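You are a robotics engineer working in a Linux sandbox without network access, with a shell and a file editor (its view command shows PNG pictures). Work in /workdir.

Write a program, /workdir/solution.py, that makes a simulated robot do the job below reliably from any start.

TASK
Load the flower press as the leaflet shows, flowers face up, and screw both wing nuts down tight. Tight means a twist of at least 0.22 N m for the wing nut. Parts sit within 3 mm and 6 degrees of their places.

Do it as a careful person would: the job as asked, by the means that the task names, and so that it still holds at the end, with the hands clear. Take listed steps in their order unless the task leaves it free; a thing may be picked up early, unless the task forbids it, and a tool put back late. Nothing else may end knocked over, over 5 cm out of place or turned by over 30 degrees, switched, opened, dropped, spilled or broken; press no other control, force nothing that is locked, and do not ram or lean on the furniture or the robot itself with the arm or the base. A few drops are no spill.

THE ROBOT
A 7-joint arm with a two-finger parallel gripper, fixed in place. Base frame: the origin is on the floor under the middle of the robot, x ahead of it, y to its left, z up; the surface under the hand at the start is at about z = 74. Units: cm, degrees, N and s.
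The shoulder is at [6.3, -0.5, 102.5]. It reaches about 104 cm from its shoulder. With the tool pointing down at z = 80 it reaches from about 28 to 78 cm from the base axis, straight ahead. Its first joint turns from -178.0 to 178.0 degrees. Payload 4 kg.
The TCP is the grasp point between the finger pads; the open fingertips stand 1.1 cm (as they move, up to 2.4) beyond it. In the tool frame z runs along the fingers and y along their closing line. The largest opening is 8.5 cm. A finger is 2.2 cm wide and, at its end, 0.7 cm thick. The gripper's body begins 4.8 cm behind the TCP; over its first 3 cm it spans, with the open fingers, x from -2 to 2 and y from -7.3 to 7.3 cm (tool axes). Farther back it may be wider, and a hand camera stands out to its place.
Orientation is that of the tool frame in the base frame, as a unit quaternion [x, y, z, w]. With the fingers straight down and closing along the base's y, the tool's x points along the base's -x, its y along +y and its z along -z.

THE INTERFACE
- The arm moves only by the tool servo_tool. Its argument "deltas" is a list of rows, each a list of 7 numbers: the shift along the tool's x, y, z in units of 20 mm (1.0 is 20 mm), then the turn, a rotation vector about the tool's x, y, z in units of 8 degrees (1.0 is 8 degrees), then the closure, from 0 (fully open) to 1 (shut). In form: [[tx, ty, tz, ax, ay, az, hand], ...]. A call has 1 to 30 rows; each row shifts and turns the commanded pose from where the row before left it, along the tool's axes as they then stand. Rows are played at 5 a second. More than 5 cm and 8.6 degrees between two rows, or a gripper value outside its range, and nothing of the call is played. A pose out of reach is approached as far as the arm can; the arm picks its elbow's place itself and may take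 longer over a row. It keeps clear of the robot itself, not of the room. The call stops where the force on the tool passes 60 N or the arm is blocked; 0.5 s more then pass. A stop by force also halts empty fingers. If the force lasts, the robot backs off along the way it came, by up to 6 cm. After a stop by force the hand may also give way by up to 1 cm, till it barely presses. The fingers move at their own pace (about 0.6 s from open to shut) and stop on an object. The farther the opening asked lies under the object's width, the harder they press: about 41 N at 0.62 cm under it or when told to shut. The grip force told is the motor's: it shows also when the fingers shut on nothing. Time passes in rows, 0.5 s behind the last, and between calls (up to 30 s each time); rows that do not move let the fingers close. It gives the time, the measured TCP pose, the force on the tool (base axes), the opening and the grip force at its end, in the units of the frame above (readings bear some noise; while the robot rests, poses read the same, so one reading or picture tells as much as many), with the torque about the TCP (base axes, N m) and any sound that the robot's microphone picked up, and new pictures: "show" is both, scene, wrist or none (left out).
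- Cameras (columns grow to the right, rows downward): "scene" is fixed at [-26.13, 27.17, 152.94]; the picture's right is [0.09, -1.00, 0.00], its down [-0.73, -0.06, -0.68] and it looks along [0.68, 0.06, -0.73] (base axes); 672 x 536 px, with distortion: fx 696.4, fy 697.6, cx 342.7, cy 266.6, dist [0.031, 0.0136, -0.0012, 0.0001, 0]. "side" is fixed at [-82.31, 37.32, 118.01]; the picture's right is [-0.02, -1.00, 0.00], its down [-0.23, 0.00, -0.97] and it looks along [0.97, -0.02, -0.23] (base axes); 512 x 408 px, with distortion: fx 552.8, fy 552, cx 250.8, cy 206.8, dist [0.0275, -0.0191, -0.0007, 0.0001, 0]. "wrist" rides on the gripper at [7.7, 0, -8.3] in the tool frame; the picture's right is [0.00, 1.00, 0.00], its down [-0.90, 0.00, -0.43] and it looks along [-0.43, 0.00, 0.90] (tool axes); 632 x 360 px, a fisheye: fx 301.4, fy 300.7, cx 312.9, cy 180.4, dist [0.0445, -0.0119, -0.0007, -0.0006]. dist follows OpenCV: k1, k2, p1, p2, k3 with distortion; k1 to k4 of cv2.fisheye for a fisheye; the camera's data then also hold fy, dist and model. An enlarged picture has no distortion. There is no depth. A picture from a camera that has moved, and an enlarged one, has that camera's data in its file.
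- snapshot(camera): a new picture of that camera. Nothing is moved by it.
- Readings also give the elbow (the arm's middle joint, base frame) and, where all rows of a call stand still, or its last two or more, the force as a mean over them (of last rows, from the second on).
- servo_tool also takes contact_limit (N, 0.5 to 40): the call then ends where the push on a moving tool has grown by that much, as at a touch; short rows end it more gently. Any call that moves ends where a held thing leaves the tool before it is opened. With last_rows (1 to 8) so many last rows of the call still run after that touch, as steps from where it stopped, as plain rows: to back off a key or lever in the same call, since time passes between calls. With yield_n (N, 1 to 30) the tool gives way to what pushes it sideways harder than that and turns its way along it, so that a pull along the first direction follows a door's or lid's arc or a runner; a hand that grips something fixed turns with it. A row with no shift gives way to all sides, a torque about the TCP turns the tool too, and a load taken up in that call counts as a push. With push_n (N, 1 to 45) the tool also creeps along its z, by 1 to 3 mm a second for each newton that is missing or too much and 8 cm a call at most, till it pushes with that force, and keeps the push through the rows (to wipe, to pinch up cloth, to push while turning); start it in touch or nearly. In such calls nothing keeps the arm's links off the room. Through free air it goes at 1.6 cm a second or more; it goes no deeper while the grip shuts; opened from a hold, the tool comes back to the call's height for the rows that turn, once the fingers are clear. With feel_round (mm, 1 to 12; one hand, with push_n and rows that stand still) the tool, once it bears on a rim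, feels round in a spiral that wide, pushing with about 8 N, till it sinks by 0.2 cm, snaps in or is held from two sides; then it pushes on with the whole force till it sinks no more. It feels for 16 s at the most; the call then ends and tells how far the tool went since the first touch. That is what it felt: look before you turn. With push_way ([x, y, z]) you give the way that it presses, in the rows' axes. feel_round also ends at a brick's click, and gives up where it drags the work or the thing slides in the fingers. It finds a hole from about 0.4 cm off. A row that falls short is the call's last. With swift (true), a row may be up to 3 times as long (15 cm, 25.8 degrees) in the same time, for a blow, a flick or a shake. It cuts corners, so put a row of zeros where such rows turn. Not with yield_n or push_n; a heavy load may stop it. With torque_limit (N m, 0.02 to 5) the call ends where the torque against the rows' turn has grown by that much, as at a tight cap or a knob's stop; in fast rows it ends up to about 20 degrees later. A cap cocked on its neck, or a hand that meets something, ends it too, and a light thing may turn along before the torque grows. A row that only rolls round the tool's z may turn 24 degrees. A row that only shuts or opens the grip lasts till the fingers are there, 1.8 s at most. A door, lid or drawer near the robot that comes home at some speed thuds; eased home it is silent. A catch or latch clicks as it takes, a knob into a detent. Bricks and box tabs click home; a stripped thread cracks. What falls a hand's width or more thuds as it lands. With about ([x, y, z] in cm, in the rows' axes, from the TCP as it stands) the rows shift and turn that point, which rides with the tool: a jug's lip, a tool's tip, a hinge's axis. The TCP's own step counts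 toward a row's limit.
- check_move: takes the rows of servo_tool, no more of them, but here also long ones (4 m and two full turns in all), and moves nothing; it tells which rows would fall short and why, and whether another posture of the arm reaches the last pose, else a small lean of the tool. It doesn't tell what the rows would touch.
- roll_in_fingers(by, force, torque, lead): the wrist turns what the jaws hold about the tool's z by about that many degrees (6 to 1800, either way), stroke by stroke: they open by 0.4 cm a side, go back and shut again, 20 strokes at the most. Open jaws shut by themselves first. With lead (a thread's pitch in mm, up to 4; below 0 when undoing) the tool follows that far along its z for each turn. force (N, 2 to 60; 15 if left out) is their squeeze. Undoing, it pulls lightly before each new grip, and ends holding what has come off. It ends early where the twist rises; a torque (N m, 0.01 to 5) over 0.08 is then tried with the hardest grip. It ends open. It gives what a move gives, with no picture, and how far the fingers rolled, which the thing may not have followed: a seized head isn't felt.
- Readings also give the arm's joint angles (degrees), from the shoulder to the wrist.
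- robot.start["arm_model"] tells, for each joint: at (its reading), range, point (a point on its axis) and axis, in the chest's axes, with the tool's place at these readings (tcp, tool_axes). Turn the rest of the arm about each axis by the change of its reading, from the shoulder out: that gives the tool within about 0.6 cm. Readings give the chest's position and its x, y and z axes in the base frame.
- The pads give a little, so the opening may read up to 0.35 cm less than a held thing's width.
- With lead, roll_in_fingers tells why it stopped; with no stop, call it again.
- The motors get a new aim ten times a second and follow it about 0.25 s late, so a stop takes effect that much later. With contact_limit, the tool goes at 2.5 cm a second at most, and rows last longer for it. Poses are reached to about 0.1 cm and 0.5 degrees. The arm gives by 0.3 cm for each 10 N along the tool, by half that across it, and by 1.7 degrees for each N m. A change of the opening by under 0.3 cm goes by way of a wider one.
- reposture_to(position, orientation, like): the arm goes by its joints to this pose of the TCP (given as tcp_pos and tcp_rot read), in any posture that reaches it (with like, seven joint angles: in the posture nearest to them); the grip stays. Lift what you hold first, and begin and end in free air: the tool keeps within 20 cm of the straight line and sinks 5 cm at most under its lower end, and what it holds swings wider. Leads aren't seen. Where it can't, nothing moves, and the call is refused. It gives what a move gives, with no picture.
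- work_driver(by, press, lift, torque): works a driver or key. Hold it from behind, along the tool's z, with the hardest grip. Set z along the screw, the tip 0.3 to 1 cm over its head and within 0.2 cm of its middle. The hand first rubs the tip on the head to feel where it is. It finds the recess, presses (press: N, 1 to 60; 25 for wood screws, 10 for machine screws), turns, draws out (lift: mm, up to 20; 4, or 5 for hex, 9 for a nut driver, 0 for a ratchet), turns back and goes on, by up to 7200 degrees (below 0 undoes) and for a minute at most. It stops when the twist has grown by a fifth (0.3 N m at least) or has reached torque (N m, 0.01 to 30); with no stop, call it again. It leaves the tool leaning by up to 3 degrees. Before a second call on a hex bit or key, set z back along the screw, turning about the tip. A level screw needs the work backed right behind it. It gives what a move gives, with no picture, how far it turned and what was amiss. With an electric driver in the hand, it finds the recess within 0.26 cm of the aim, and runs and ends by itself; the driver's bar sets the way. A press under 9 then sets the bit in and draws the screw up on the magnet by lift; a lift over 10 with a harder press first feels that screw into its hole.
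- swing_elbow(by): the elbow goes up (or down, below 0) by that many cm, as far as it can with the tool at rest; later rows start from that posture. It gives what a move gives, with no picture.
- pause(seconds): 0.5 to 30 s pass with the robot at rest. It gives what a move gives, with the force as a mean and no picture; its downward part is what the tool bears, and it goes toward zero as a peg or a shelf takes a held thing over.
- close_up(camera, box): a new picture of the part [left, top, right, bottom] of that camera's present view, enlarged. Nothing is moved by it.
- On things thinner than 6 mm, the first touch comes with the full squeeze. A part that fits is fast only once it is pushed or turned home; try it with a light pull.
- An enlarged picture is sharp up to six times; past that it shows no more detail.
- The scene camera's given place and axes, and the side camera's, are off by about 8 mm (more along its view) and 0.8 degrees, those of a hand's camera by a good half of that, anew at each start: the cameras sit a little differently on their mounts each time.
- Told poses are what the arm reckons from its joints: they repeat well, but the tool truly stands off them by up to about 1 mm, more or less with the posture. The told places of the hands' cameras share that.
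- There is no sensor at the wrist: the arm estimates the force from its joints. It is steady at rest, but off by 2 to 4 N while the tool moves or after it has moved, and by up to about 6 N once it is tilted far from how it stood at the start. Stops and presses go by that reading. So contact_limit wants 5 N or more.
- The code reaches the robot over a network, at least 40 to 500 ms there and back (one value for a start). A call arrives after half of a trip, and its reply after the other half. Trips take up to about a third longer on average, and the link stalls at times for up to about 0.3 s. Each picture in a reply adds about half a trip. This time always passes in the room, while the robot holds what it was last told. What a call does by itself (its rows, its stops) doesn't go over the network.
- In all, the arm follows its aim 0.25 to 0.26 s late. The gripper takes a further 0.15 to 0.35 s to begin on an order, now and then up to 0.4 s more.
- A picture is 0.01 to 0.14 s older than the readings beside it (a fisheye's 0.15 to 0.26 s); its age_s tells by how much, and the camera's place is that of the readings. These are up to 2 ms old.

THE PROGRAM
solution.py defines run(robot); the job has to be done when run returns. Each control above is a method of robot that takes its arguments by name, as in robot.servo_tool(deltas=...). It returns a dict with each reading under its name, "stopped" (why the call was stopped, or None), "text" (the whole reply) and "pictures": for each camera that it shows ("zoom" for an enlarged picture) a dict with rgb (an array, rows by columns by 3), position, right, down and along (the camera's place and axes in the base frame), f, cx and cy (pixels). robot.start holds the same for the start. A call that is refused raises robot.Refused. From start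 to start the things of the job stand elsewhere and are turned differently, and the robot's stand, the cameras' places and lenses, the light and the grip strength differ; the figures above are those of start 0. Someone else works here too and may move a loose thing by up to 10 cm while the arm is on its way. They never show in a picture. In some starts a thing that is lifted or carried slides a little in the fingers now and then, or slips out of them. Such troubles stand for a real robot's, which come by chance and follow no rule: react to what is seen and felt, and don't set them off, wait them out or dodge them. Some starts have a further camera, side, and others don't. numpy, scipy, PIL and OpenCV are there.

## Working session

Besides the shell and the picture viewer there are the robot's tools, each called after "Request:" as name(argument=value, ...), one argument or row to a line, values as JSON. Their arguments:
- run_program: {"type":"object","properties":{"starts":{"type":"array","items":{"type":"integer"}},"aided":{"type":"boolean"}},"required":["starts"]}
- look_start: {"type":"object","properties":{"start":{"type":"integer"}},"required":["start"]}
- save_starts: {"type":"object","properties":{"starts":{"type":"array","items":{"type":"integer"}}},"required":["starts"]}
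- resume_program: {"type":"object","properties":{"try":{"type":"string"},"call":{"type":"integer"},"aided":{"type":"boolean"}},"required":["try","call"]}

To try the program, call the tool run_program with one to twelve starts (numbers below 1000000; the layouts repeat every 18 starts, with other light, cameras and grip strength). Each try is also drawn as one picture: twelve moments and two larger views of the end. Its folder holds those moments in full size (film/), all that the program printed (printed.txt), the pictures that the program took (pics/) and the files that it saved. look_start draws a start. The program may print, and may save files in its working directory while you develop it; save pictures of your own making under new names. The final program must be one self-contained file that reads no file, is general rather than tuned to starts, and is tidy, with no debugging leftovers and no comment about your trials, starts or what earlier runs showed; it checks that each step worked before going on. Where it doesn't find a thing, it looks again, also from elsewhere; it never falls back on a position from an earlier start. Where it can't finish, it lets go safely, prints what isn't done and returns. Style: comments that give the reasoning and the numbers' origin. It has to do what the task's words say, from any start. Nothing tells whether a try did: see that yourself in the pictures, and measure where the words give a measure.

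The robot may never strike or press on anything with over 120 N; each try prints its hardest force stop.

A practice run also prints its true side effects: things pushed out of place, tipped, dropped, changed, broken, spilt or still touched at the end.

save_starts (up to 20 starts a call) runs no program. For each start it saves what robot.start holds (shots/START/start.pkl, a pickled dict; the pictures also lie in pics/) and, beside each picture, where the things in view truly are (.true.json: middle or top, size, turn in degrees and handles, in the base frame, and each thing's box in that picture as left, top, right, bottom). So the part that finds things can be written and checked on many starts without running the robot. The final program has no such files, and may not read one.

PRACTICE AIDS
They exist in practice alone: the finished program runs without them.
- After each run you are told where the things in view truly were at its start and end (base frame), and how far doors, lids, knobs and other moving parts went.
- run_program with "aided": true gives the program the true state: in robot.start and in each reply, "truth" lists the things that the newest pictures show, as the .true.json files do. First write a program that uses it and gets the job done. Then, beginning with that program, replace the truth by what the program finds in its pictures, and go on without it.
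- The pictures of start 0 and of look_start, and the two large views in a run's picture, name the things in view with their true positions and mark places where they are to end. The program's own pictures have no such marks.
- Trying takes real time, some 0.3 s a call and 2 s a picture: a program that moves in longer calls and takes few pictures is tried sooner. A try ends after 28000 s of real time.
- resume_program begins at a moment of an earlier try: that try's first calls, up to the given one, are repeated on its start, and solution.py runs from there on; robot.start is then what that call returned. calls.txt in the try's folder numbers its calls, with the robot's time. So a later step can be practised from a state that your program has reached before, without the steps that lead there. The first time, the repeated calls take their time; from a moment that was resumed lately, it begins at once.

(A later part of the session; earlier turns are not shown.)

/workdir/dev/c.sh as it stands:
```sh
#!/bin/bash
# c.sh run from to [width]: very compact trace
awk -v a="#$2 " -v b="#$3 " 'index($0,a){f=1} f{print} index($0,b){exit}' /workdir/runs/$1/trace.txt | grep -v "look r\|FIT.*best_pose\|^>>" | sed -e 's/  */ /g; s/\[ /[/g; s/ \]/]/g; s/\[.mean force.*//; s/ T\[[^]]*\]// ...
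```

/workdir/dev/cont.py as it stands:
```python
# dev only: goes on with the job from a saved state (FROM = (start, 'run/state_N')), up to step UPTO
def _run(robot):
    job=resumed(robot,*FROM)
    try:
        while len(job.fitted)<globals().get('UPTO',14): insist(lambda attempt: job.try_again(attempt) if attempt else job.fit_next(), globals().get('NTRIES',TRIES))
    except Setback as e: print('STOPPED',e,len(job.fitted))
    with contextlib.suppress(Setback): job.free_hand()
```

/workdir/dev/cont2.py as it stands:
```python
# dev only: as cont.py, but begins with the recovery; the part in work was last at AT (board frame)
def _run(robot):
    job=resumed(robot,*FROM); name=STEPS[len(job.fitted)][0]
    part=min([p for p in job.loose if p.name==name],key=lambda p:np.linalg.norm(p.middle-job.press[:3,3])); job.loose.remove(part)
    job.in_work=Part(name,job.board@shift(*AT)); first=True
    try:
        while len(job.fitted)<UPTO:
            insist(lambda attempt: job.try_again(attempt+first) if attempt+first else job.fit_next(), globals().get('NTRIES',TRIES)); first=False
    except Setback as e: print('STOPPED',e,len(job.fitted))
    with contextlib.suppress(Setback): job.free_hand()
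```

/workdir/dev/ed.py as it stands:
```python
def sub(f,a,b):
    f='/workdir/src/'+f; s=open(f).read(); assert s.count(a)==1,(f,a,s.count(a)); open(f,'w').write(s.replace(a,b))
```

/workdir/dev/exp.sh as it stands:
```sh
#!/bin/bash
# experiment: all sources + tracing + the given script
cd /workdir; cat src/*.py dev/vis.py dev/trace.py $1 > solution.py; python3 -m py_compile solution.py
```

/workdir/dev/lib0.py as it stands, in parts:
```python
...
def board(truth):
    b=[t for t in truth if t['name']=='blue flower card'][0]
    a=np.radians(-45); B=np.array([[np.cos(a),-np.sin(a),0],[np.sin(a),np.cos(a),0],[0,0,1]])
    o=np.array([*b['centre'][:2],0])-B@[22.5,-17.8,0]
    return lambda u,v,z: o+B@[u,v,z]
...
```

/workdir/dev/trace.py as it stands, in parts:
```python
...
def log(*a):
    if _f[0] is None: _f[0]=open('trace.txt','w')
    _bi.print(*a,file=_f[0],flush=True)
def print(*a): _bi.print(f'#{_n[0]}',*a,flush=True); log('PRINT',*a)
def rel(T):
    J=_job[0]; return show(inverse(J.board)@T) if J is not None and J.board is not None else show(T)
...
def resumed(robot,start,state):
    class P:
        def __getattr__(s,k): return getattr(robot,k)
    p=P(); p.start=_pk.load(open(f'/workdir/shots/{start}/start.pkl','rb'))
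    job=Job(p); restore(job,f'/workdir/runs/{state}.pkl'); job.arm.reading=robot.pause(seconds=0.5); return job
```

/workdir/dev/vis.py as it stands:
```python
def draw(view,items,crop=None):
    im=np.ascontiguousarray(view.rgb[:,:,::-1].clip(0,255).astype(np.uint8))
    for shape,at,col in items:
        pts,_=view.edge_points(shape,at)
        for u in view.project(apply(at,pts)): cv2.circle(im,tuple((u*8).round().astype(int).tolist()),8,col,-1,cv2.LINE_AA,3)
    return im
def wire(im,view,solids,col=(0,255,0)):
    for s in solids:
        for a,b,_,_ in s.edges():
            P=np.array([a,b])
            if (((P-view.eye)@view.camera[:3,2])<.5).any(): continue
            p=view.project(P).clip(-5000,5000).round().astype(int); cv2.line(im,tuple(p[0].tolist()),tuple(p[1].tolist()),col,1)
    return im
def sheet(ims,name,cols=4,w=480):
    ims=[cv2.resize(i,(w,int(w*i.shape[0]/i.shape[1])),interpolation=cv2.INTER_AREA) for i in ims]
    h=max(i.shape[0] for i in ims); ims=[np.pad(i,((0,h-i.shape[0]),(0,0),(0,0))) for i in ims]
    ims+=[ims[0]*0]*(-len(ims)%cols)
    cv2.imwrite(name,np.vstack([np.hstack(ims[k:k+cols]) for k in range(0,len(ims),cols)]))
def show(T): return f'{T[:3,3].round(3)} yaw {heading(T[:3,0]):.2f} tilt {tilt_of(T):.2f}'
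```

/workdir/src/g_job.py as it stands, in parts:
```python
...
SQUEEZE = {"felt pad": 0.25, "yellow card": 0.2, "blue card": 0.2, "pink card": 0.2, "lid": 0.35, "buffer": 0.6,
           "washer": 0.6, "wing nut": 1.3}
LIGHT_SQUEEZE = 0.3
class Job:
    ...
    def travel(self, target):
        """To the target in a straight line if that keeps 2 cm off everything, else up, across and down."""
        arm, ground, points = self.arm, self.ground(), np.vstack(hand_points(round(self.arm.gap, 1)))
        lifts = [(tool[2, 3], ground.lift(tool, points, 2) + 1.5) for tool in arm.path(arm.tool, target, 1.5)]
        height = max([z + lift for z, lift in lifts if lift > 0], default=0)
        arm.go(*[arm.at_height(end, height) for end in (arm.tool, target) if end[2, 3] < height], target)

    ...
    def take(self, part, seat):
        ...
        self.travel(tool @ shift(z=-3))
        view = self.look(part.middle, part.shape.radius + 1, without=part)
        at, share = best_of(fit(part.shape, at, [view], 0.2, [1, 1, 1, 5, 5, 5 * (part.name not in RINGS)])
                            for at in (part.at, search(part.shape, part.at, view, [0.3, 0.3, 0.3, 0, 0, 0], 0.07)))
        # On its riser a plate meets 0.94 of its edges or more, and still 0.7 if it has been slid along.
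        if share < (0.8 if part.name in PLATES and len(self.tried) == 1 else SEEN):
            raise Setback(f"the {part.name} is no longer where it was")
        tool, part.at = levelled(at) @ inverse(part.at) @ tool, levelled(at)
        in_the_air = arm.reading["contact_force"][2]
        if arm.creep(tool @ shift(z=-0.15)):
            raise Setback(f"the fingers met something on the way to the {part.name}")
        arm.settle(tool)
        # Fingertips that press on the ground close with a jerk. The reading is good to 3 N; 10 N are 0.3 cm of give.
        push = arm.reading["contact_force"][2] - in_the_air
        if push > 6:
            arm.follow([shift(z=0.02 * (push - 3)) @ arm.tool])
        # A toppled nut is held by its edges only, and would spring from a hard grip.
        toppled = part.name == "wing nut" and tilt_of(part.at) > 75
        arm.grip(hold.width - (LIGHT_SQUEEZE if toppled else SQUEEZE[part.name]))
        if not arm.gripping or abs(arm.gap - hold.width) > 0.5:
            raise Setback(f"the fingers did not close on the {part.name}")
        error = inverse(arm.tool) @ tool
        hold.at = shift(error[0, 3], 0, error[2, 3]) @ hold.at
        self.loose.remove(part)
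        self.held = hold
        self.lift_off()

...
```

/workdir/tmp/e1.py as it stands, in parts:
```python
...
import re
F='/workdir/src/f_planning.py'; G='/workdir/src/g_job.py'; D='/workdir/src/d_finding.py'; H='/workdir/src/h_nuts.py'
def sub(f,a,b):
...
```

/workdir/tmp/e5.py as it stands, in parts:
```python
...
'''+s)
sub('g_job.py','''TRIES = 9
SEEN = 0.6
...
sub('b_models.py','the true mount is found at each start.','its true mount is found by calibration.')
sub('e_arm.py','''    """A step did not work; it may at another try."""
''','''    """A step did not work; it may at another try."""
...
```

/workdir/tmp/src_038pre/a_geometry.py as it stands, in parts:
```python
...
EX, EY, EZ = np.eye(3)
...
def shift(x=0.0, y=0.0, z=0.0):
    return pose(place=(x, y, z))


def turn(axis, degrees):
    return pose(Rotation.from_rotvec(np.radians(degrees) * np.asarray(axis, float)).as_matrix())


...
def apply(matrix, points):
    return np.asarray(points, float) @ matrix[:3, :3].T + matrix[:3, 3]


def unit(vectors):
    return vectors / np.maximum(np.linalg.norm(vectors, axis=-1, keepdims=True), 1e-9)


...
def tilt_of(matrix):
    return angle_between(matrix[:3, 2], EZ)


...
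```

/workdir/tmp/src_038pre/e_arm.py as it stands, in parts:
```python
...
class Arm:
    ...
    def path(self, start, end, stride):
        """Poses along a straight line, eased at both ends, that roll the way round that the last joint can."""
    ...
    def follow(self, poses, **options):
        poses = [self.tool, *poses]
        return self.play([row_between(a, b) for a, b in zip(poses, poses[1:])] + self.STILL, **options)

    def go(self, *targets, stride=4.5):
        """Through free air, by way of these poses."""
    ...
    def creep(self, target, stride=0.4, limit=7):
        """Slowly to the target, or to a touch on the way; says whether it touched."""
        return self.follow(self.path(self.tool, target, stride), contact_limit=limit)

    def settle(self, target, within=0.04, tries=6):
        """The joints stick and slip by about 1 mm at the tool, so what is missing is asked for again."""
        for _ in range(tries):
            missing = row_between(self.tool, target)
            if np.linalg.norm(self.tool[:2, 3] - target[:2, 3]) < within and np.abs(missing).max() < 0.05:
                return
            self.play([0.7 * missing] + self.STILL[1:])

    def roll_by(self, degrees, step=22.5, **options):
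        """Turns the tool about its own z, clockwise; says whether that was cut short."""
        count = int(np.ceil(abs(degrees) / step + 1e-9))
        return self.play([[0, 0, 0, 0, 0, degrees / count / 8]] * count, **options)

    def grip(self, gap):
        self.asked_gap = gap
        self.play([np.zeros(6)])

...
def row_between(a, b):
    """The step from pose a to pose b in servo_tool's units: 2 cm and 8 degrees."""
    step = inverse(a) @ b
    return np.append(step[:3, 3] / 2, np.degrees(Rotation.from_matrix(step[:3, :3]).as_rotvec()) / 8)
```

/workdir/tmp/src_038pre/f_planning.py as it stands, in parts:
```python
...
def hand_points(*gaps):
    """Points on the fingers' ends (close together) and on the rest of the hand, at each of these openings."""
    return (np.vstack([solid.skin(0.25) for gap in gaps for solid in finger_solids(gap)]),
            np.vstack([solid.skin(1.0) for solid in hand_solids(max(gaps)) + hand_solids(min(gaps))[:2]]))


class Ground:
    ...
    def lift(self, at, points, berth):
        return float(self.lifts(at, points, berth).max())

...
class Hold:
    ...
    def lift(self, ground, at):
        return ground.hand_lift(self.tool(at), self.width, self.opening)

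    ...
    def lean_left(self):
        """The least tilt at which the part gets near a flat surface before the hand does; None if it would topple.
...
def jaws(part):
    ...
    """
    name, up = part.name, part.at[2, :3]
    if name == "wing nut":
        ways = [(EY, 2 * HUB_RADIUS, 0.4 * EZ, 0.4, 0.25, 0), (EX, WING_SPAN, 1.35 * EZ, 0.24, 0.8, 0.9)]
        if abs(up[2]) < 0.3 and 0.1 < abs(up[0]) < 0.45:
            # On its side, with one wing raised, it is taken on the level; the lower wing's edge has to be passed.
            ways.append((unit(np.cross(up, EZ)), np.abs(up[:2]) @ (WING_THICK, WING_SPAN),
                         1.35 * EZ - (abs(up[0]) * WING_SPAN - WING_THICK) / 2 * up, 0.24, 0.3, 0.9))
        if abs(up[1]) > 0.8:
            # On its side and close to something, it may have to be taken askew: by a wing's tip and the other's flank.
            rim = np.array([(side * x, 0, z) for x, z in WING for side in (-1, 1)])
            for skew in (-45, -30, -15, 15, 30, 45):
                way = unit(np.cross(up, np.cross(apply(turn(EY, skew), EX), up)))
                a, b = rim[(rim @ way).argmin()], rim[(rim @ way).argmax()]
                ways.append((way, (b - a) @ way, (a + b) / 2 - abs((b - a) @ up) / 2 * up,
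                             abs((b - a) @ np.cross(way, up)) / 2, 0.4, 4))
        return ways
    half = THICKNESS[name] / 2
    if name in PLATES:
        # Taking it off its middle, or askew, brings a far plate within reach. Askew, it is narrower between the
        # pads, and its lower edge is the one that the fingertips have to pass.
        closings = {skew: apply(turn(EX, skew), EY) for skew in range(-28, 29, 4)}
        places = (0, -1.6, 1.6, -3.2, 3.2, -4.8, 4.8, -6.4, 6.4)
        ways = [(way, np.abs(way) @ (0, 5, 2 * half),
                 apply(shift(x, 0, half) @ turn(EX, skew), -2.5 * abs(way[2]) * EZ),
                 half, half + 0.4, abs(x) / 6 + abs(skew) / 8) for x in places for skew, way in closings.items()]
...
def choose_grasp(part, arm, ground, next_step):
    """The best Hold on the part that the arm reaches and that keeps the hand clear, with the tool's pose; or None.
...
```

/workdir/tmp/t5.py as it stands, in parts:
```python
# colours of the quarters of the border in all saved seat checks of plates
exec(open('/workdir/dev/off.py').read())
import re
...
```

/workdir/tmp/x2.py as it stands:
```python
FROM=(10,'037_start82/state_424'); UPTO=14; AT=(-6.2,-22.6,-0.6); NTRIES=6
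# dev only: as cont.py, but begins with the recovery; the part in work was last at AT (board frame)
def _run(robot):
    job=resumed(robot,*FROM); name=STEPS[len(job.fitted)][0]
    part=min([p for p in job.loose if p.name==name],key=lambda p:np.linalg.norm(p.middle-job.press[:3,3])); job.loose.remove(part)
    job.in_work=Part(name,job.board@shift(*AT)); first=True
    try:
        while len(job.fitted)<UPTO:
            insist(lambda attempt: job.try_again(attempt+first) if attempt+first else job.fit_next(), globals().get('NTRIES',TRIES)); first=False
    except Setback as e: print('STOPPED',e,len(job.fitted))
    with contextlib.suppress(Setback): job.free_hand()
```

```bash
cd /workdir; cat dev/trace.py; cat dev/vm.py; ls runs/037_start82 | head -20
```

```text
# dev only: log every call and save every view
import pickle as _pk, os as _os, time as _tm, builtins as _bi, traceback as _tb
np.set_printoptions(precision=3,suppress=True,linewidth=170)
_truth=[None]; _n=[0]; _f=[None]; _job=[None]
def log(*a):
    if _f[0] is None: _f[0]=open('trace.txt','w')
    _bi.print(*a,file=_f[0],flush=True)
def print(*a): _bi.print(f'#{_n[0]}',*a,flush=True); log('PRINT',*a)
def rel(T):
    J=_job[0]; return show(inverse(J.board)@T) if J is not None and J.board is not None else show(T)
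def _trace(robot):
    class T:
        def __getattr__(s,k):
            f=getattr(robot,k)
            if not callable(f) or k=='Refused': return f
            def g(**kw):
                r=f(**kw); _n[0]+=1
                if 'truth' in r: _truth[0]=r['truth']
                if 'tcp_pos' in r:
                    d=kw.get('deltas'); o={a:b for a,b in kw.items() if a!='deltas'}
                    log(f"   #{_n[0]} t{r['clock']} {sys._getframe(3).f_code.co_name} n={len(d) if d else ''} {o or ''} p{r['tcp_pos']} F{r['contact_force']} T{r['torque']} gap {r['finger_gap']} {r['grip_force']} j{[round(j) for j in r['joint angles'][2:]]} {r['stopped'] or ''}", [l for l in r['text'].split('\n') if l.split(':')[0] not in ('clock','tcp_pos','tcp_rot','contact_force','torque','finger_gap','grip_force','joint angles','elbow','chest position','chest axes') and not l.startswith(('joints allow','stopped'))] or '')
                return r
            return g
    return T()
import sys
_look=Arm.look
def _l(self,p,r):
    v=_look(self,p,r); v.n=v.picture['n']=_n[0]; _os.makedirs('views',exist_ok=True)
    _pk.dump(dict(rgb=v.picture['rgb'],white=self.white,f=v.f,cx=v.centre[0],cy=v.centre[1],camera=v.camera,tool=v.tool,gap=self.gap,point=p,truth=_truth[0]),open(f'views/{_n[0]:04d}.pkl','wb'))
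    log(f'   #{_n[0]} look r={r}')
    return v
Arm.look=_l
_fit=fit; _k=[0]
def fit(shape,at,views,reach,spread):
    T,q=_fit(shape,at,views,reach,spread); fr=sys._getframe(1)
    while fr.f_code.co_name in ('best_of','<listcomp>','<genexpr>'): fr=fr.f_back
    who=fr.f_code.co_name
    if who not in ('sight_plates','fit_plate') and not (who=='look_in_hand' and 'swing' in fr.f_locals and q<.6) and not (who=='find_nut' and q<.55) and not (who=='best_pose' and len(views)>1 and q<.5):
        name=([k for k,v in SHAPES.items() if v is shape]+['other'])[0]; d=inverse(at)@T; _k[0]+=1
        log(f'FIT {_k[0]} {who} {name} share {q:.2f} at {rel(T)} moved {T[:3,3]-at[:3,3]} {np.degrees(Rotation.from_matrix(d[:3,:3]).as_rotvec()).round(1)}')
        _os.makedirs('fits',exist_ok=True); cv2.imwrite(f'fits/{_k[0]:03d}_{_n[0]}_{who}.jpg',draw(views[0],[(shape,T,(0,255,0))]))
    return T,q
def _wrap(name):
    f=getattr(Job,name)
    def g(self,*a,**k):
        _job[0]=self; log(f'>> {name}',*[x for x in a if isinstance(x,(str,int,float))],f'cpu {_tm.process_time():.0f}')
        if name=='fit_next':
            A=self.arm; _pk.dump(dict(board=self.board,press=self.press,loose=[(p.name,p.at) for p in self.loose],fitted=[(p.name,p.at) for p in self.fitted],mount=A.mount,white=A.white,told=(A.told_mount,A.told_room),skew=A.told_room[:3,3],asked=A.asked_gap),open(f'state_{_n[0]}.pkl','wb'))
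        try: return f(self,*a,**k)
        except Setback as e: log(f'!! {name}: {e}'); raise
    setattr(Job,name,g)
for _m in ('find_board','calibrate','note_plates','inspect','check_plates','find_studs','take','thread_on','lay_down','check_seated','fit_next','start_nut','tighten','try_again','slide_down','check_first_nut','free_hand','note_fallen'): _wrap(_m)
_cg=choose_grasp
def choose_grasp(part,arm,ground,nxt):
    r=_cg(part,arm,ground,nxt)
    if r is None: log('GRASP none',rel(part.at)); return r
    h,T=r; log(f'GRASP {part.name} w {h.width:.2f} open {h.opening:.2f} tool {rel(T)} roll {arm.roll(T):.0f} in hand {show(h.at)} next {nxt(h):.1f}'); return h,T
_sm=solve_mount
def solve_mount(s):
    m,e=_sm(s); log('MOUNT',[len(x) for x in s],m[:3,3],np.degrees(Rotation.from_matrix((inverse(NOMINAL_MOUNT)@m)[:3,:3]).as_rotvec()),e); return m,e
_pl=plate_looks
def plate_looks(v,f,*a):
    r=_pl(v,f,*a)
    if a: log("LOOKS",r)
    return r
def restore(job,f):
    d=_pk.load(open(f,'rb')); A=job.arm; job.board,job.press=d['board'],d['press']; A.mount,A.white,A.asked_gap=d['mount'],d['white'],d['asked']; A.told_mount,A.told_room=d['told']
    job.loose=[Part(*p) for p in d['loose']]; job.fitted=[Part(*p) for p in d['fitted']]; _job[0]=job
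_run=run
def run(robot):
    try: _run(_trace(robot))
    except Exception: log(_tb.format_exc()); raise
    finally: print(f'end cpu {_tm.process_time():.0f}')
def resumed(robot,start,state):
    class P:
        def __getattr__(s,k): return getattr(robot,k)
    p=P(); p.start=_pk.load(open(f'/workdir/shots/{start}/start.pkl','rb'))
    job=Job(p); restore(job,f'/workdir/runs/{state}.pkl'); job.arm.reading=robot.pause(seconds=0.5); return job
# vm.py run cols width n... : montage of saved views -> tmp/m.png
import sys,pickle,cv2,numpy as np
run,c,w=sys.argv[1],int(sys.argv[2]),int(sys.argv[3]); ims=[]
for n in sys.argv[4:]:
    im=pickle.load(open(f'/workdir/runs/{run}/views/{int(n):04d}.pkl','rb'))['rgb'][:,:,::-1]; im=cv2.resize(im,(w,w),interpolation=cv2.INTER_AREA); cv2.putText(im,n,(4,14),0,.5,(0,255,255)); ims.append(im)
ims+=[ims[0]*0]*(-len(ims)%c); cv2.imwrite('/workdir/tmp/m.png',np.vstack([np.hstack(ims[i:i+c]) for i in range(0,len(ims),c)]))
calls.txt
film
film.png
fits
pics
printed.txt
solution.py
state_122.pkl
state_142.pkl
state_166.pkl
state_189.pkl
state_218.pkl
state_244.pkl
state_266.pkl
state_288.pkl
state_309.pkl
state_327.pkl
state_424.pkl
state_46.pkl
state_71.pkl
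```

```bash
cd /workdir; cat > tmp/x3.py <<'EOF'
def _run(robot):
    job=resumed(robot,10,'037_start82/state_424'); arm=job.arm
    part=[p for p in job.loose if p.name=='wing nut'][0]
    ground=job.ground(without=part); sunk=ground.lift(part.at,part.shape.corners,0); log('sunk',sunk, rel(part.at))
    ground.to_board=shift(z=sunk)@ground.to_board
    hold,tool=choose_grasp(part,arm,ground,lambda h:(10 if h.lean_left() is None else 1.5+h.lean_left()/16))
    arm.grip(hold.opening); job.travel(tool@shift(z=-3))
    fwd=unit(tool[:3,2]*(1,1,0)); c=apply(part.at,(0,0,1.35))
    log('lowest', apply(tool,hand_points(hold.width)[0])[:,2].min()-(job.board[2,3]-1.2))
    for df,dz,yaw in [(.3,0,0),(.3,0,4),(.3,.1,-4),(.15,0,4),(.45,0,-4),(.15,.1,-4),(.3,.2,4),(.45,.1,4),(0,0,-4),(0,.1,4)]:
        t=shift(*(c+df*fwd+dz*EZ))@turn(EZ,yaw)@shift(*-c)@tool
        f0=arm.reading['contact_force'][2]
        hit=arm.creep(t@shift(z=-.15)); arm.settle(t); f1=arm.reading['contact_force'][2]; e=arm.tool[:3,3]-t[:3,3]
        arm.grip(hold.width-.3); g=(arm.gap,arm.reading['grip_force']); f2=arm.reading['contact_force'][2]
        here=arm.tool; arm.go(shift(z=1)@here,stride=1)
        print(df,dz,yaw,'hit',hit,'push',round(f1-f0,1),round(f2-f0,1),'err',round(e@fwd,2),round(e[2],2),g,'lifted',arm.gap,arm.reading['grip_force'])
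        if not arm.gripping: break
        arm.creep(shift(z=.03)@here); 
        arm.follow([shift(*c)@turn(EZ,-yaw)@shift(*-c)@arm.tool]); arm.grip(hold.opening); arm.go(arm.tool@shift(z=-2),stride=1)
    arm.go(shift(z=5)@arm.tool)
EOF
dev/exp.sh tmp/x3.py
```

```text
(no output)
```

Request:
resume_program(
  try="037_start82",
  call=424,
)

```text
start 82: the program ran to its end; ended at 1070 s after 63 calls; force stops 0; side effects: wing nut on the floor; picture: runs/042_start82/film.png
truly, at the start (base frame, cm): felt pad middle [17.8, 53.2, 76.2], turned -45.0 degrees; yellow flower card middle [55.3, 27.0, 76.1], turned -45.0 degrees; felt pad middle [23.5, 58.8, 76.2], turned -45.0 degrees; blue flower card middle [49.6, 21.4, 76.1], turned -45.0 degrees; felt pad middle [29.1, 64.5, 76.2], turned -45.0 degrees; pink flower card middle [61.0, 32.7, 76.1], turned -45.0 degrees; felt pad middle [34.8, 70.1, 76.2], turned -45.0 degrees; press lid middle [66.6, 38.3, 76.5], turned -45.0 degrees; rubber buffer middle [40.0, 37.2, 75.6], turned 58.0 degrees; washer middle [37.6, 45.1, 76.2], turned 135.0 degrees; rubber buffer middle [35.9, 48.4, 75.6], turned -167.0 degrees; washer middle [41.6, 41.2, 76.2], turned 135.0 degrees; wing nut middle [39.5, 26.4, 76.1], turned -109.0 degrees; wing nut middle [25.2, 38.0, 74.5], turned -67.0 degrees; press base middle [46.3, 49.9, 78.5], turned -45.0 degrees; press board middle [49.9, 53.4, 75.1], turned -45.0 degrees
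truly, at the end (base frame, cm): felt pad middle [46.4, 49.9, 78.9], turned -45.0 degrees; yellow flower card middle [46.3, 49.9, 77.1], turned -44.0 degrees; felt pad middle [46.3, 49.9, 78.2], turned -44.0 degrees; blue flower card middle [46.3, 49.9, 77.8], turned -44.0 degrees; felt pad middle [46.4, 49.9, 76.8], turned -45.0 degrees; pink flower card middle [46.3, 49.8, 78.5], turned -45.0 degrees; felt pad middle [46.4, 49.9, 77.5], turned -44.0 degrees; press lid middle [46.3, 49.8, 79.6], turned -45.0 degrees; rubber buffer middle [50.6, 45.7, 80.5], turned 67.0 degrees; washer middle [42.2, 54.0, 81.0], turned 121.0 degrees; rubber buffer middle [42.1, 54.0, 80.5], turned -157.0 degrees; washer middle [50.6, 45.7, 81.0], turned 143.0 degrees; wing nut middle [42.2, 54.0, 82.0], turned -42.0 degrees; wing nut middle [-32.4, 14.3, 1.6], turned 165.0 degrees; press base middle [46.4, 49.9, 78.5], turned -45.0 degrees; press board middle [49.9, 53.4, 75.1], turned -45.0 degrees
#10 0.3 0 0 hit False push 1.1 0.1 err -0.03 0.02 (3.43, 10.9) lifted 3.43 11.5
#23 0.3 0 4 hit False push 2.0 2.8 err 0.04 0.01 (3.43, 10.7) lifted 3.43 10.9
#36 0.3 0.1 -4 hit False push 0.2 4.3 err -0.01 0.01 (3.43, 8.1) lifted 3.43 8.2
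#49 0.15 0 4 hit False push 1.4 3.7 err -0.02 0.01 (3.43, 11.4) lifted 3.43 11.0
#62 0.45 0 -4 hit False push 10.1 9.4 err -0.08 0.04 (3.2, 0.4) lifted 3.16 0.1
#63 end cpu 3
```

```bash
cd /workdir; sed -i 's/for df,dz,yaw in .*/for df,dz,yaw in [(.15,0,0),(.15,.1,4),(0,0,-4),(0,0,4),(0,.1,-4),(.15,.2,4),(0,.1,4),(-.15,0,0),(0,.2,0),(-.15,.1,4)]:/' tmp/x3.py; dev/exp.sh tmp/x3.py; grep -E "sunk|lowest|GRASP" runs/042_start82/trace.txt; dev/c.sh 042_start82 52 62 120
```

```text
sunk -0.05521300174897226 [ -6.179 -22.455  -0.19 ] yaw -21.79 tilt 116.51
GRASP wing nut w 3.44 open 4.54 tool [ -7.055 -24.687   1.036] yaw 67.15 tilt 124.00 roll 87 in hand [0.325 0.    2.674] yaw 90.00 tilt 119.48 next 2.5
lowest 0.002260180949519963
 #52 grip n=1 p[24.04, 37.25, 76.37] F[-0.9, 2.2, -0.9] gap 4.56 0.1 
 #53 follow n=7 p[22.55, 36.64, 77.44] F[1.0, 1.8, -2.1] gap 4.56 0.1 
 #54 follow n=10 {'contact_limit': 7} p[24.16, 37.52, 76.24] F[-2.1, -0.4, 0.4] gap 4.52 0.0 
 #55 settle n=3 p[24.15, 37.61, 76.21] F[-3.5, -0.3, 1.2] gap 4.56 0.2 
 #56 settle n=3 p[24.16, 37.69, 76.22] F[-5.0, -0.6, 0.9] gap 4.6 0.8 
 #57 settle n=3 p[24.18, 37.65, 76.21] F[-6.3, 0.5, 3.2] gap 4.6 1.1 
 #58 settle n=3 p[24.17, 37.74, 76.2] F[-8.0, 0.4, 3.7] gap 4.64 2.4 
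 #59 settle n=3 p[24.16, 37.74, 76.19] F[-9.4, 0.9, 6.9] gap 4.68 2.0 
 #60 settle n=3 p[24.18, 37.68, 76.18] F[-9.2, 1.3, 8.0] gap 4.64 1.9 
 #61 grip n=1 p[24.54, 37.37, 76.21] F[-4.4, -1.0, 7.3] gap 3.2 0.4 
 #62 follow n=5 p[24.71, 37.49, 76.89] F[0.1, 2.6, -3.3] gap 3.16 0.1 
```

Request:
resume_program(
  try="037_start82",
  call=424,
)

```text
start 82: the program ran to its end; ended at 1067 s after 59 calls; force stops 0; side effects: none; picture: runs/043_start82/film.png
truly, at the start (base frame, cm): felt pad middle [17.8, 53.2, 76.2], turned -45.0 degrees; yellow flower card middle [55.3, 27.0, 76.1], turned -45.0 degrees; felt pad middle [23.5, 58.8, 76.2], turned -45.0 degrees; blue flower card middle [49.6, 21.4, 76.1], turned -45.0 degrees; felt pad middle [29.1, 64.5, 76.2], turned -45.0 degrees; pink flower card middle [61.0, 32.7, 76.1], turned -45.0 degrees; felt pad middle [34.8, 70.1, 76.2], turned -45.0 degrees; press lid middle [66.6, 38.3, 76.5], turned -45.0 degrees; rubber buffer middle [40.0, 37.2, 75.6], turned 58.0 degrees; washer middle [37.6, 45.1, 76.2], turned 135.0 degrees; rubber buffer middle [35.9, 48.4, 75.6], turned -167.0 degrees; washer middle [41.6, 41.2, 76.2], turned 135.0 degrees; wing nut middle [39.5, 26.4, 76.1], turned -109.0 degrees; wing nut middle [25.2, 38.0, 74.5], turned -67.0 degrees; press base middle [46.3, 49.9, 78.5], turned -45.0 degrees; press board middle [49.9, 53.4, 75.1], turned -45.0 degrees
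truly, at the end (base frame, cm): felt pad middle [46.3, 49.8, 78.9], turned -45.0 degrees; yellow flower card middle [46.3, 49.9, 77.1], turned -44.0 degrees; felt pad middle [46.3, 49.9, 78.2], turned -44.0 degrees; blue flower card middle [46.3, 49.9, 77.8], turned -44.0 degrees; felt pad middle [46.4, 49.9, 76.8], turned -45.0 degrees; pink flower card middle [46.3, 49.8, 78.5], turned -45.0 degrees; felt pad middle [46.4, 49.9, 77.5], turned -44.0 degrees; press lid middle [46.3, 49.8, 79.6], turned -45.0 degrees; rubber buffer middle [50.6, 45.7, 80.5], turned 67.0 degrees; washer middle [42.1, 54.0, 81.0], turned 121.0 degrees; rubber buffer middle [42.1, 54.0, 80.5], turned -158.0 degrees; washer middle [50.6, 45.7, 81.0], turned 143.0 degrees; wing nut middle [42.2, 54.0, 82.0], turned -42.0 degrees; wing nut middle [24.6, 37.6, 74.5], turned -64.0 degrees; press base middle [46.4, 49.9, 78.5], turned -45.0 degrees; press board middle [49.9, 53.4, 75.1], turned -45.0 degrees
#7 0.15 0 0 hit False push -1.8 -2.1 err -0.03 0.04 (3.43, 11.3) lifted 3.43 11.5
#19 0.15 0.1 4 hit False push 1.8 1.6 err -0.02 0.01 (3.43, 11.5) lifted 3.43 11.7
#27 0 0 -4 hit False push 0.4 3.0 err -0.01 0.06 (3.43, 11.8) lifted 3.43 11.7
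#35 0 0 4 hit False push 2.0 3.7 err -0.02 0.03 (3.43, 11.1) lifted 3.43 11.1
#47 0 0.1 -4 hit False push -0.4 -1.0 err 0.0 0.03 (3.43, 8.9) lifted 3.43 9.0
#58 0.15 0.2 4 hit False push -0.1 1.0 err 0.01 0.02 (3.16, 0.2) lifted 3.12 0.1
#59 end cpu 2
```

```bash
cd /workdir; cat > tmp/s.py <<'EOF'
import glob,re,numpy as np
out=[]
for f in glob.glob('runs/03[347]_start*/trace.txt'):
    ctx=None; base=None; cur=[]
    for l in open(f):
        if l.startswith('>>'): ctx=l.split()[1]
        m=re.match(r'\s+#(\d+) t\S+ (\w+) n=.*F\[([^\]]*)\]',l)
        if not m: continue
        F=np.array(eval(m[3]))
        if m[2]=='settle':
            cur.append(np.linalg.norm(F-base)); 
        else:
            if cur: out.append((ctx,max(cur),len(cur),f[5:16],m[1]))
            cur=[]; base=F
for c in sorted({o[0] for o in out}):
    a=np.array([o[1] for o in out if o[0]==c]); print(c,len(a),np.percentile(a,[50,90,97,99,100]).round(1),(a>5).mean().round(3),(a>6).mean().round(3))
print([ (o[3],o[4],round(o[1],1)) for o in out if o[1]>6][:40])
EOF
python tmp/s.py
```

```text
lay_down 8 [2.2 7.2 8.8 9.2 9.5] 0.25 0.25
slide_down 315 [1.4 2.7 3.3 3.7 4.1] 0.0 0.0
start_nut 40 [1.4 2.7 3.  3.1 3.2] 0.0 0.0
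take 509 [ 1.4  2.7  3.6  4.4 11.5] 0.01 0.01
tighten 526 [1.2 2.5 3.  3.3 4.3] 0.0 0.0
[('037_start75', '319', np.float64(7.7)), ('037_start75', '415', np.float64(11.5)), ('034_start65', '429', np.float64(9.5)), ('034_start66', '238', np.float64(8.0)), ('034_start66', '262', np.float64(6.9)), ('033_start56', '336', np.float64(8.2)), ('034_start71', '260', np.float64(6.2))]
```

```bash
cd /workdir; cat > tmp/e.py <<'EOF'
import sys; sys.path.insert(0,'/workdir/dev')
from ed import sub
sub('g_job.py', '''        in_the_air = arm.reading["contact_force"][2]
''', '')
sub('g_job.py', '''        arm.settle(tool)
        # Fingertips that press on the ground close with a jerk. The reading is good to 3 N; 10 N are 0.3 cm of give.
        push = arm.reading["contact_force"][2] - in_the_air
        if push > 6:
            arm.follow([shift(z=0.02 * (push - 3)) @ arm.tool])
        # A toppled nut is held by its edges only, and would spring from a hard grip.
        toppled = part.name == "wing nut" and tilt_of(part.at) > 75
        arm.grip(hold.width - (LIGHT_SQUEEZE if toppled else SQUEEZE[part.name]))
''', '''        # A toppled nut's wings lie so low that the fingertips have to graze the ground. It is held by its edges
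        # only, and would spring from a hard grip.
        toppled = part.name == "wing nut" and tilt_of(part.at) > 75
        arm.settle(shift(z=-0.1 * toppled) @ tool)
        arm.grip(hold.width - (LIGHT_SQUEEZE if toppled else SQUEEZE[part.name]))
''')
sub('e_arm.py', '''        """The joints stick and slip by about 1 mm at the tool, so what is missing is asked for again."""
        for _ in range(tries):
            missing = row_between(self.tool, target)
            if np.linalg.norm(self.tool[:2, 3] - target[:2, 3]) < within and np.abs(missing).max() < 0.05:
                return
''', '''        """The joints stick and slip by about 1 mm at the tool, so what is missing is asked for again.

        It ends at a touch. In free air the force's reading wanders by up to 4.3 N.
        """
        before = np.array(self.reading["contact_force"])
        for _ in range(tries):
            missing = row_between(self.tool, target)
            there = np.linalg.norm(self.tool[:2, 3] - target[:2, 3]) < within and np.abs(missing).max() < 0.05
            if there or np.linalg.norm(self.reading["contact_force"] - before) > 4.5:
                return
''')
EOF
python tmp/e.py; (echo "FROM=(10,'037_start82/state_424'); UPTO=14; NTRIES=6"; cat dev/cont.py) > tmp/x2.py; dev/exp.sh tmp/x2.py
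```

```text
(no output)
```

Request:
resume_program(
  try="037_start82",
  call=424,
)

```text
start 82: the program ran to its end; ended at 1213 s after 112 calls; force stops 0; side effects: none; picture: runs/044_start82/film.png
truly, at the start (base frame, cm): felt pad middle [17.8, 53.2, 76.2], turned -45.0 degrees; yellow flower card middle [55.3, 27.0, 76.1], turned -45.0 degrees; felt pad middle [23.5, 58.8, 76.2], turned -45.0 degrees; blue flower card middle [49.6, 21.4, 76.1], turned -45.0 degrees; felt pad middle [29.1, 64.5, 76.2], turned -45.0 degrees; pink flower card middle [61.0, 32.7, 76.1], turned -45.0 degrees; felt pad middle [34.8, 70.1, 76.2], turned -45.0 degrees; press lid middle [66.6, 38.3, 76.5], turned -45.0 degrees; rubber buffer middle [40.0, 37.2, 75.6], turned 58.0 degrees; washer middle [37.6, 45.1, 76.2], turned 135.0 degrees; rubber buffer middle [35.9, 48.4, 75.6], turned -167.0 degrees; washer middle [41.6, 41.2, 76.2], turned 135.0 degrees; wing nut middle [39.5, 26.4, 76.1], turned -109.0 degrees; wing nut middle [25.2, 38.0, 74.5], turned -67.0 degrees; press base middle [46.3, 49.9, 78.5], turned -45.0 degrees; press board middle [49.9, 53.4, 75.1], turned -45.0 degrees
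truly, at the end (base frame, cm): felt pad middle [46.3, 49.9, 78.9], turned -44.0 degrees; yellow flower card middle [46.2, 49.9, 77.1], turned -44.0 degrees; felt pad middle [46.2, 49.9, 78.2], turned -44.0 degrees; blue flower card middle [46.2, 49.9, 77.8], turned -44.0 degrees; felt pad middle [46.3, 49.9, 76.8], turned -45.0 degrees; pink flower card middle [46.3, 49.8, 78.5], turned -44.0 degrees; felt pad middle [46.3, 49.9, 77.5], turned -44.0 degrees; press lid middle [46.2, 49.8, 79.6], turned -44.0 degrees; rubber buffer middle [50.5, 45.8, 80.5], turned 67.0 degrees; washer middle [42.1, 54.0, 81.0], turned 121.0 degrees; rubber buffer middle [42.0, 54.0, 80.5], turned -157.0 degrees; washer middle [50.5, 45.8, 81.0], turned 143.0 degrees; wing nut middle [42.1, 54.0, 82.0], turned -41.0 degrees; wing nut middle [50.5, 45.7, 82.0], turned 126.0 degrees; press base middle [46.3, 49.9, 78.5], turned -45.0 degrees; press board middle [49.9, 53.4, 75.1], turned -45.0 degrees
#112 end cpu 16
```

```bash
cd /workdir; dev/c.sh 044_start82 1 14 130; (echo "FROM=(10,'037_start82/state_424'); UPTO=14; AT=(-6.2,-22.6,-0.6); NTRIES=4"; cat dev/cont2.py) > tmp/x2.py; dev/exp.sh tmp/x2.py
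```

```text
 #1 run n= {'seconds': 0.5} p[42.19, 54.07, 87.7] F[0.6, -0.7, -0.2] gap 4.56 0.1 
GRASP wing nut w 3.44 open 4.54 tool [-7.05 -24.68 1.03] yaw 67.15 tilt 124.00 roll 87 in hand [0.32 0. 2.67] yaw 90.00 tilt 119.4
 #2 grip n=1 p[42.19, 54.07, 87.7] F[0.6, -0.2, -0.6] gap 4.56 0.0 
 #3 follow n=20 p[21.64, 36.41, 77.78] F[-0.3, 2.8, 0.7] gap 4.52 0.1 
FIT 1 take wing nut share 0.75 at [-6.23 -22.62 -0.13] yaw -22.82 tilt 116.03 moved [-0.15 -0.07 0.05] [-0.5 0.2 2.8]
FIT 2 take wing nut share 0.67 at [-6.23 -22.61 -0.13] yaw -22.94 tilt 116.29 moved [-0.06 -0.04 0.18] [-0.2 0.2 3.]
 #5 follow n=11 {'contact_limit': 7} p[23.68, 37.32, 76.26] F[-0.3, 1.9, -0.3] gap 4.56 0.1 
 #6 settle n=3 p[23.68, 37.37, 76.22] F[-0.6, 2.1, 1.8] gap 4.56 0.5 
 #7 settle n=3 p[23.69, 37.35, 76.21] F[-0.1, 2.9, 1.2] gap 4.56 0.2 
 #8 settle n=3 p[23.69, 37.39, 76.21] F[-1.6, 1.3, 4.4] gap 4.56 0.0 
 #9 grip n=1 p[23.49, 37.67, 76.28] F[-3.9, 4.0, 6.8] gap 3.43 11.0 
 #10 follow n=5 p[23.71, 37.48, 77.51] F[1.0, 1.0, -1.5] gap 3.43 10.5 
 #11 follow n=22 p[36.04, 41.65, 79.52] F[-1.6, 0.0, -0.4] gap 3.43 10.9 
 #12 follow n=9 {'contact_limit': 7} p[36.02, 41.6, 77.62] F[-0.8, 0.6, 1.0] gap 3.43 10.7 
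 #13 grip n=1 p[36.02, 41.6, 77.62] F[-1.0, 0.1, 0.3] gap 4.56 0.1 
 #14 follow n=8 p[35.4, 43.7, 79.76] F[-0.2, 0.0, -1.2] gap 4.56 0.0 
```

Request:
resume_program(
  try="037_start82",
  call=431,
)

```text
start 82: the program ran to its end; ended at 1288 s after 133 calls; force stops 0; side effects: none; picture: runs/045_start82/film.png
truly, at the start (base frame, cm): felt pad middle [17.8, 53.2, 76.2], turned -45.0 degrees; yellow flower card middle [55.3, 27.0, 76.1], turned -45.0 degrees; felt pad middle [23.5, 58.8, 76.2], turned -45.0 degrees; blue flower card middle [49.6, 21.4, 76.1], turned -45.0 degrees; felt pad middle [29.1, 64.5, 76.2], turned -45.0 degrees; pink flower card middle [61.0, 32.7, 76.1], turned -45.0 degrees; felt pad middle [34.8, 70.1, 76.2], turned -45.0 degrees; press lid middle [66.6, 38.3, 76.5], turned -45.0 degrees; rubber buffer middle [40.0, 37.2, 75.6], turned 58.0 degrees; washer middle [37.6, 45.1, 76.2], turned 135.0 degrees; rubber buffer middle [35.9, 48.4, 75.6], turned -167.0 degrees; washer middle [41.6, 41.2, 76.2], turned 135.0 degrees; wing nut middle [39.5, 26.4, 76.1], turned -109.0 degrees; wing nut middle [25.2, 38.0, 74.5], turned -67.0 degrees; press base middle [46.3, 49.9, 78.5], turned -45.0 degrees; press board middle [49.9, 53.4, 75.1], turned -45.0 degrees
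truly, at the end (base frame, cm): felt pad middle [46.3, 49.8, 78.9], turned -45.0 degrees; yellow flower card middle [46.3, 49.9, 77.1], turned -44.0 degrees; felt pad middle [46.3, 49.9, 78.2], turned -44.0 degrees; blue flower card middle [46.3, 49.9, 77.8], turned -44.0 degrees; felt pad middle [46.4, 49.9, 76.8], turned -45.0 degrees; pink flower card middle [46.3, 49.8, 78.5], turned -45.0 degrees; felt pad middle [46.4, 49.9, 77.5], turned -44.0 degrees; press lid middle [46.3, 49.8, 79.6], turned -45.0 degrees; rubber buffer middle [50.6, 45.7, 80.5], turned 67.0 degrees; washer middle [42.1, 54.0, 81.0], turned 121.0 degrees; rubber buffer middle [42.1, 54.0, 80.5], turned -158.0 degrees; washer middle [50.6, 45.7, 81.0], turned 143.0 degrees; wing nut middle [42.2, 54.0, 82.0], turned -42.0 degrees; wing nut middle [24.6, 38.2, 74.6], turned -124.0 degrees; press base middle [46.4, 49.9, 78.5], turned -45.0 degrees; press board middle [49.9, 53.4, 75.1], turned -45.0 degrees
#34 Trying again: the wing nut has slipped from the fingers.
#67 Trying again: the fingers did not close on the wing nut.
#99 Trying again: the wing nut has slipped from the fingers.
#132 STOPPED the wing nut has slipped from the fingers 13
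#133 end cpu 25
```

```bash
cd /workdir; python - <<'EOF'
s=open('src/f_planning.py').read()
a=s.index("        if abs(up[1]) > 0.8:\n"); b=s.index("        return ways\n    half")
open('src/f_planning.py','w').write(s[:a]+s[b:])
EOF
sed -n '/^def jaws/,/^    half/p' src/f_planning.py; dev/exp.sh; cp -r src tmp/src_046
```

```text
def jaws(part):
    """The ways to take a part, in its frame.

    Each is (closing direction, width, where the pads bear: that line's middle and half its height, how far the
    fingertips should pass that middle, a cost).
    """
    name, up = part.name, part.at[2, :3]
    if name == "wing nut":
        ways = [(EY, 2 * HUB_RADIUS, 0.4 * EZ, 0.4, 0.25, 0), (EX, WING_SPAN, 1.35 * EZ, 0.24, 0.8, 0.9)]
        if abs(up[2]) < 0.3 and 0.1 < abs(up[0]) < 0.45:
            # On its side, with one wing raised, it is taken on the level; the lower wing's edge has to be passed.
            ways.append((unit(np.cross(up, EZ)), np.abs(up[:2]) @ (WING_THICK, WING_SPAN),
                         1.35 * EZ - (abs(up[0]) * WING_SPAN - WING_THICK) / 2 * up, 0.24, 0.3, 0.9))
        return ways
    half = THICKNESS[name] / 2
```

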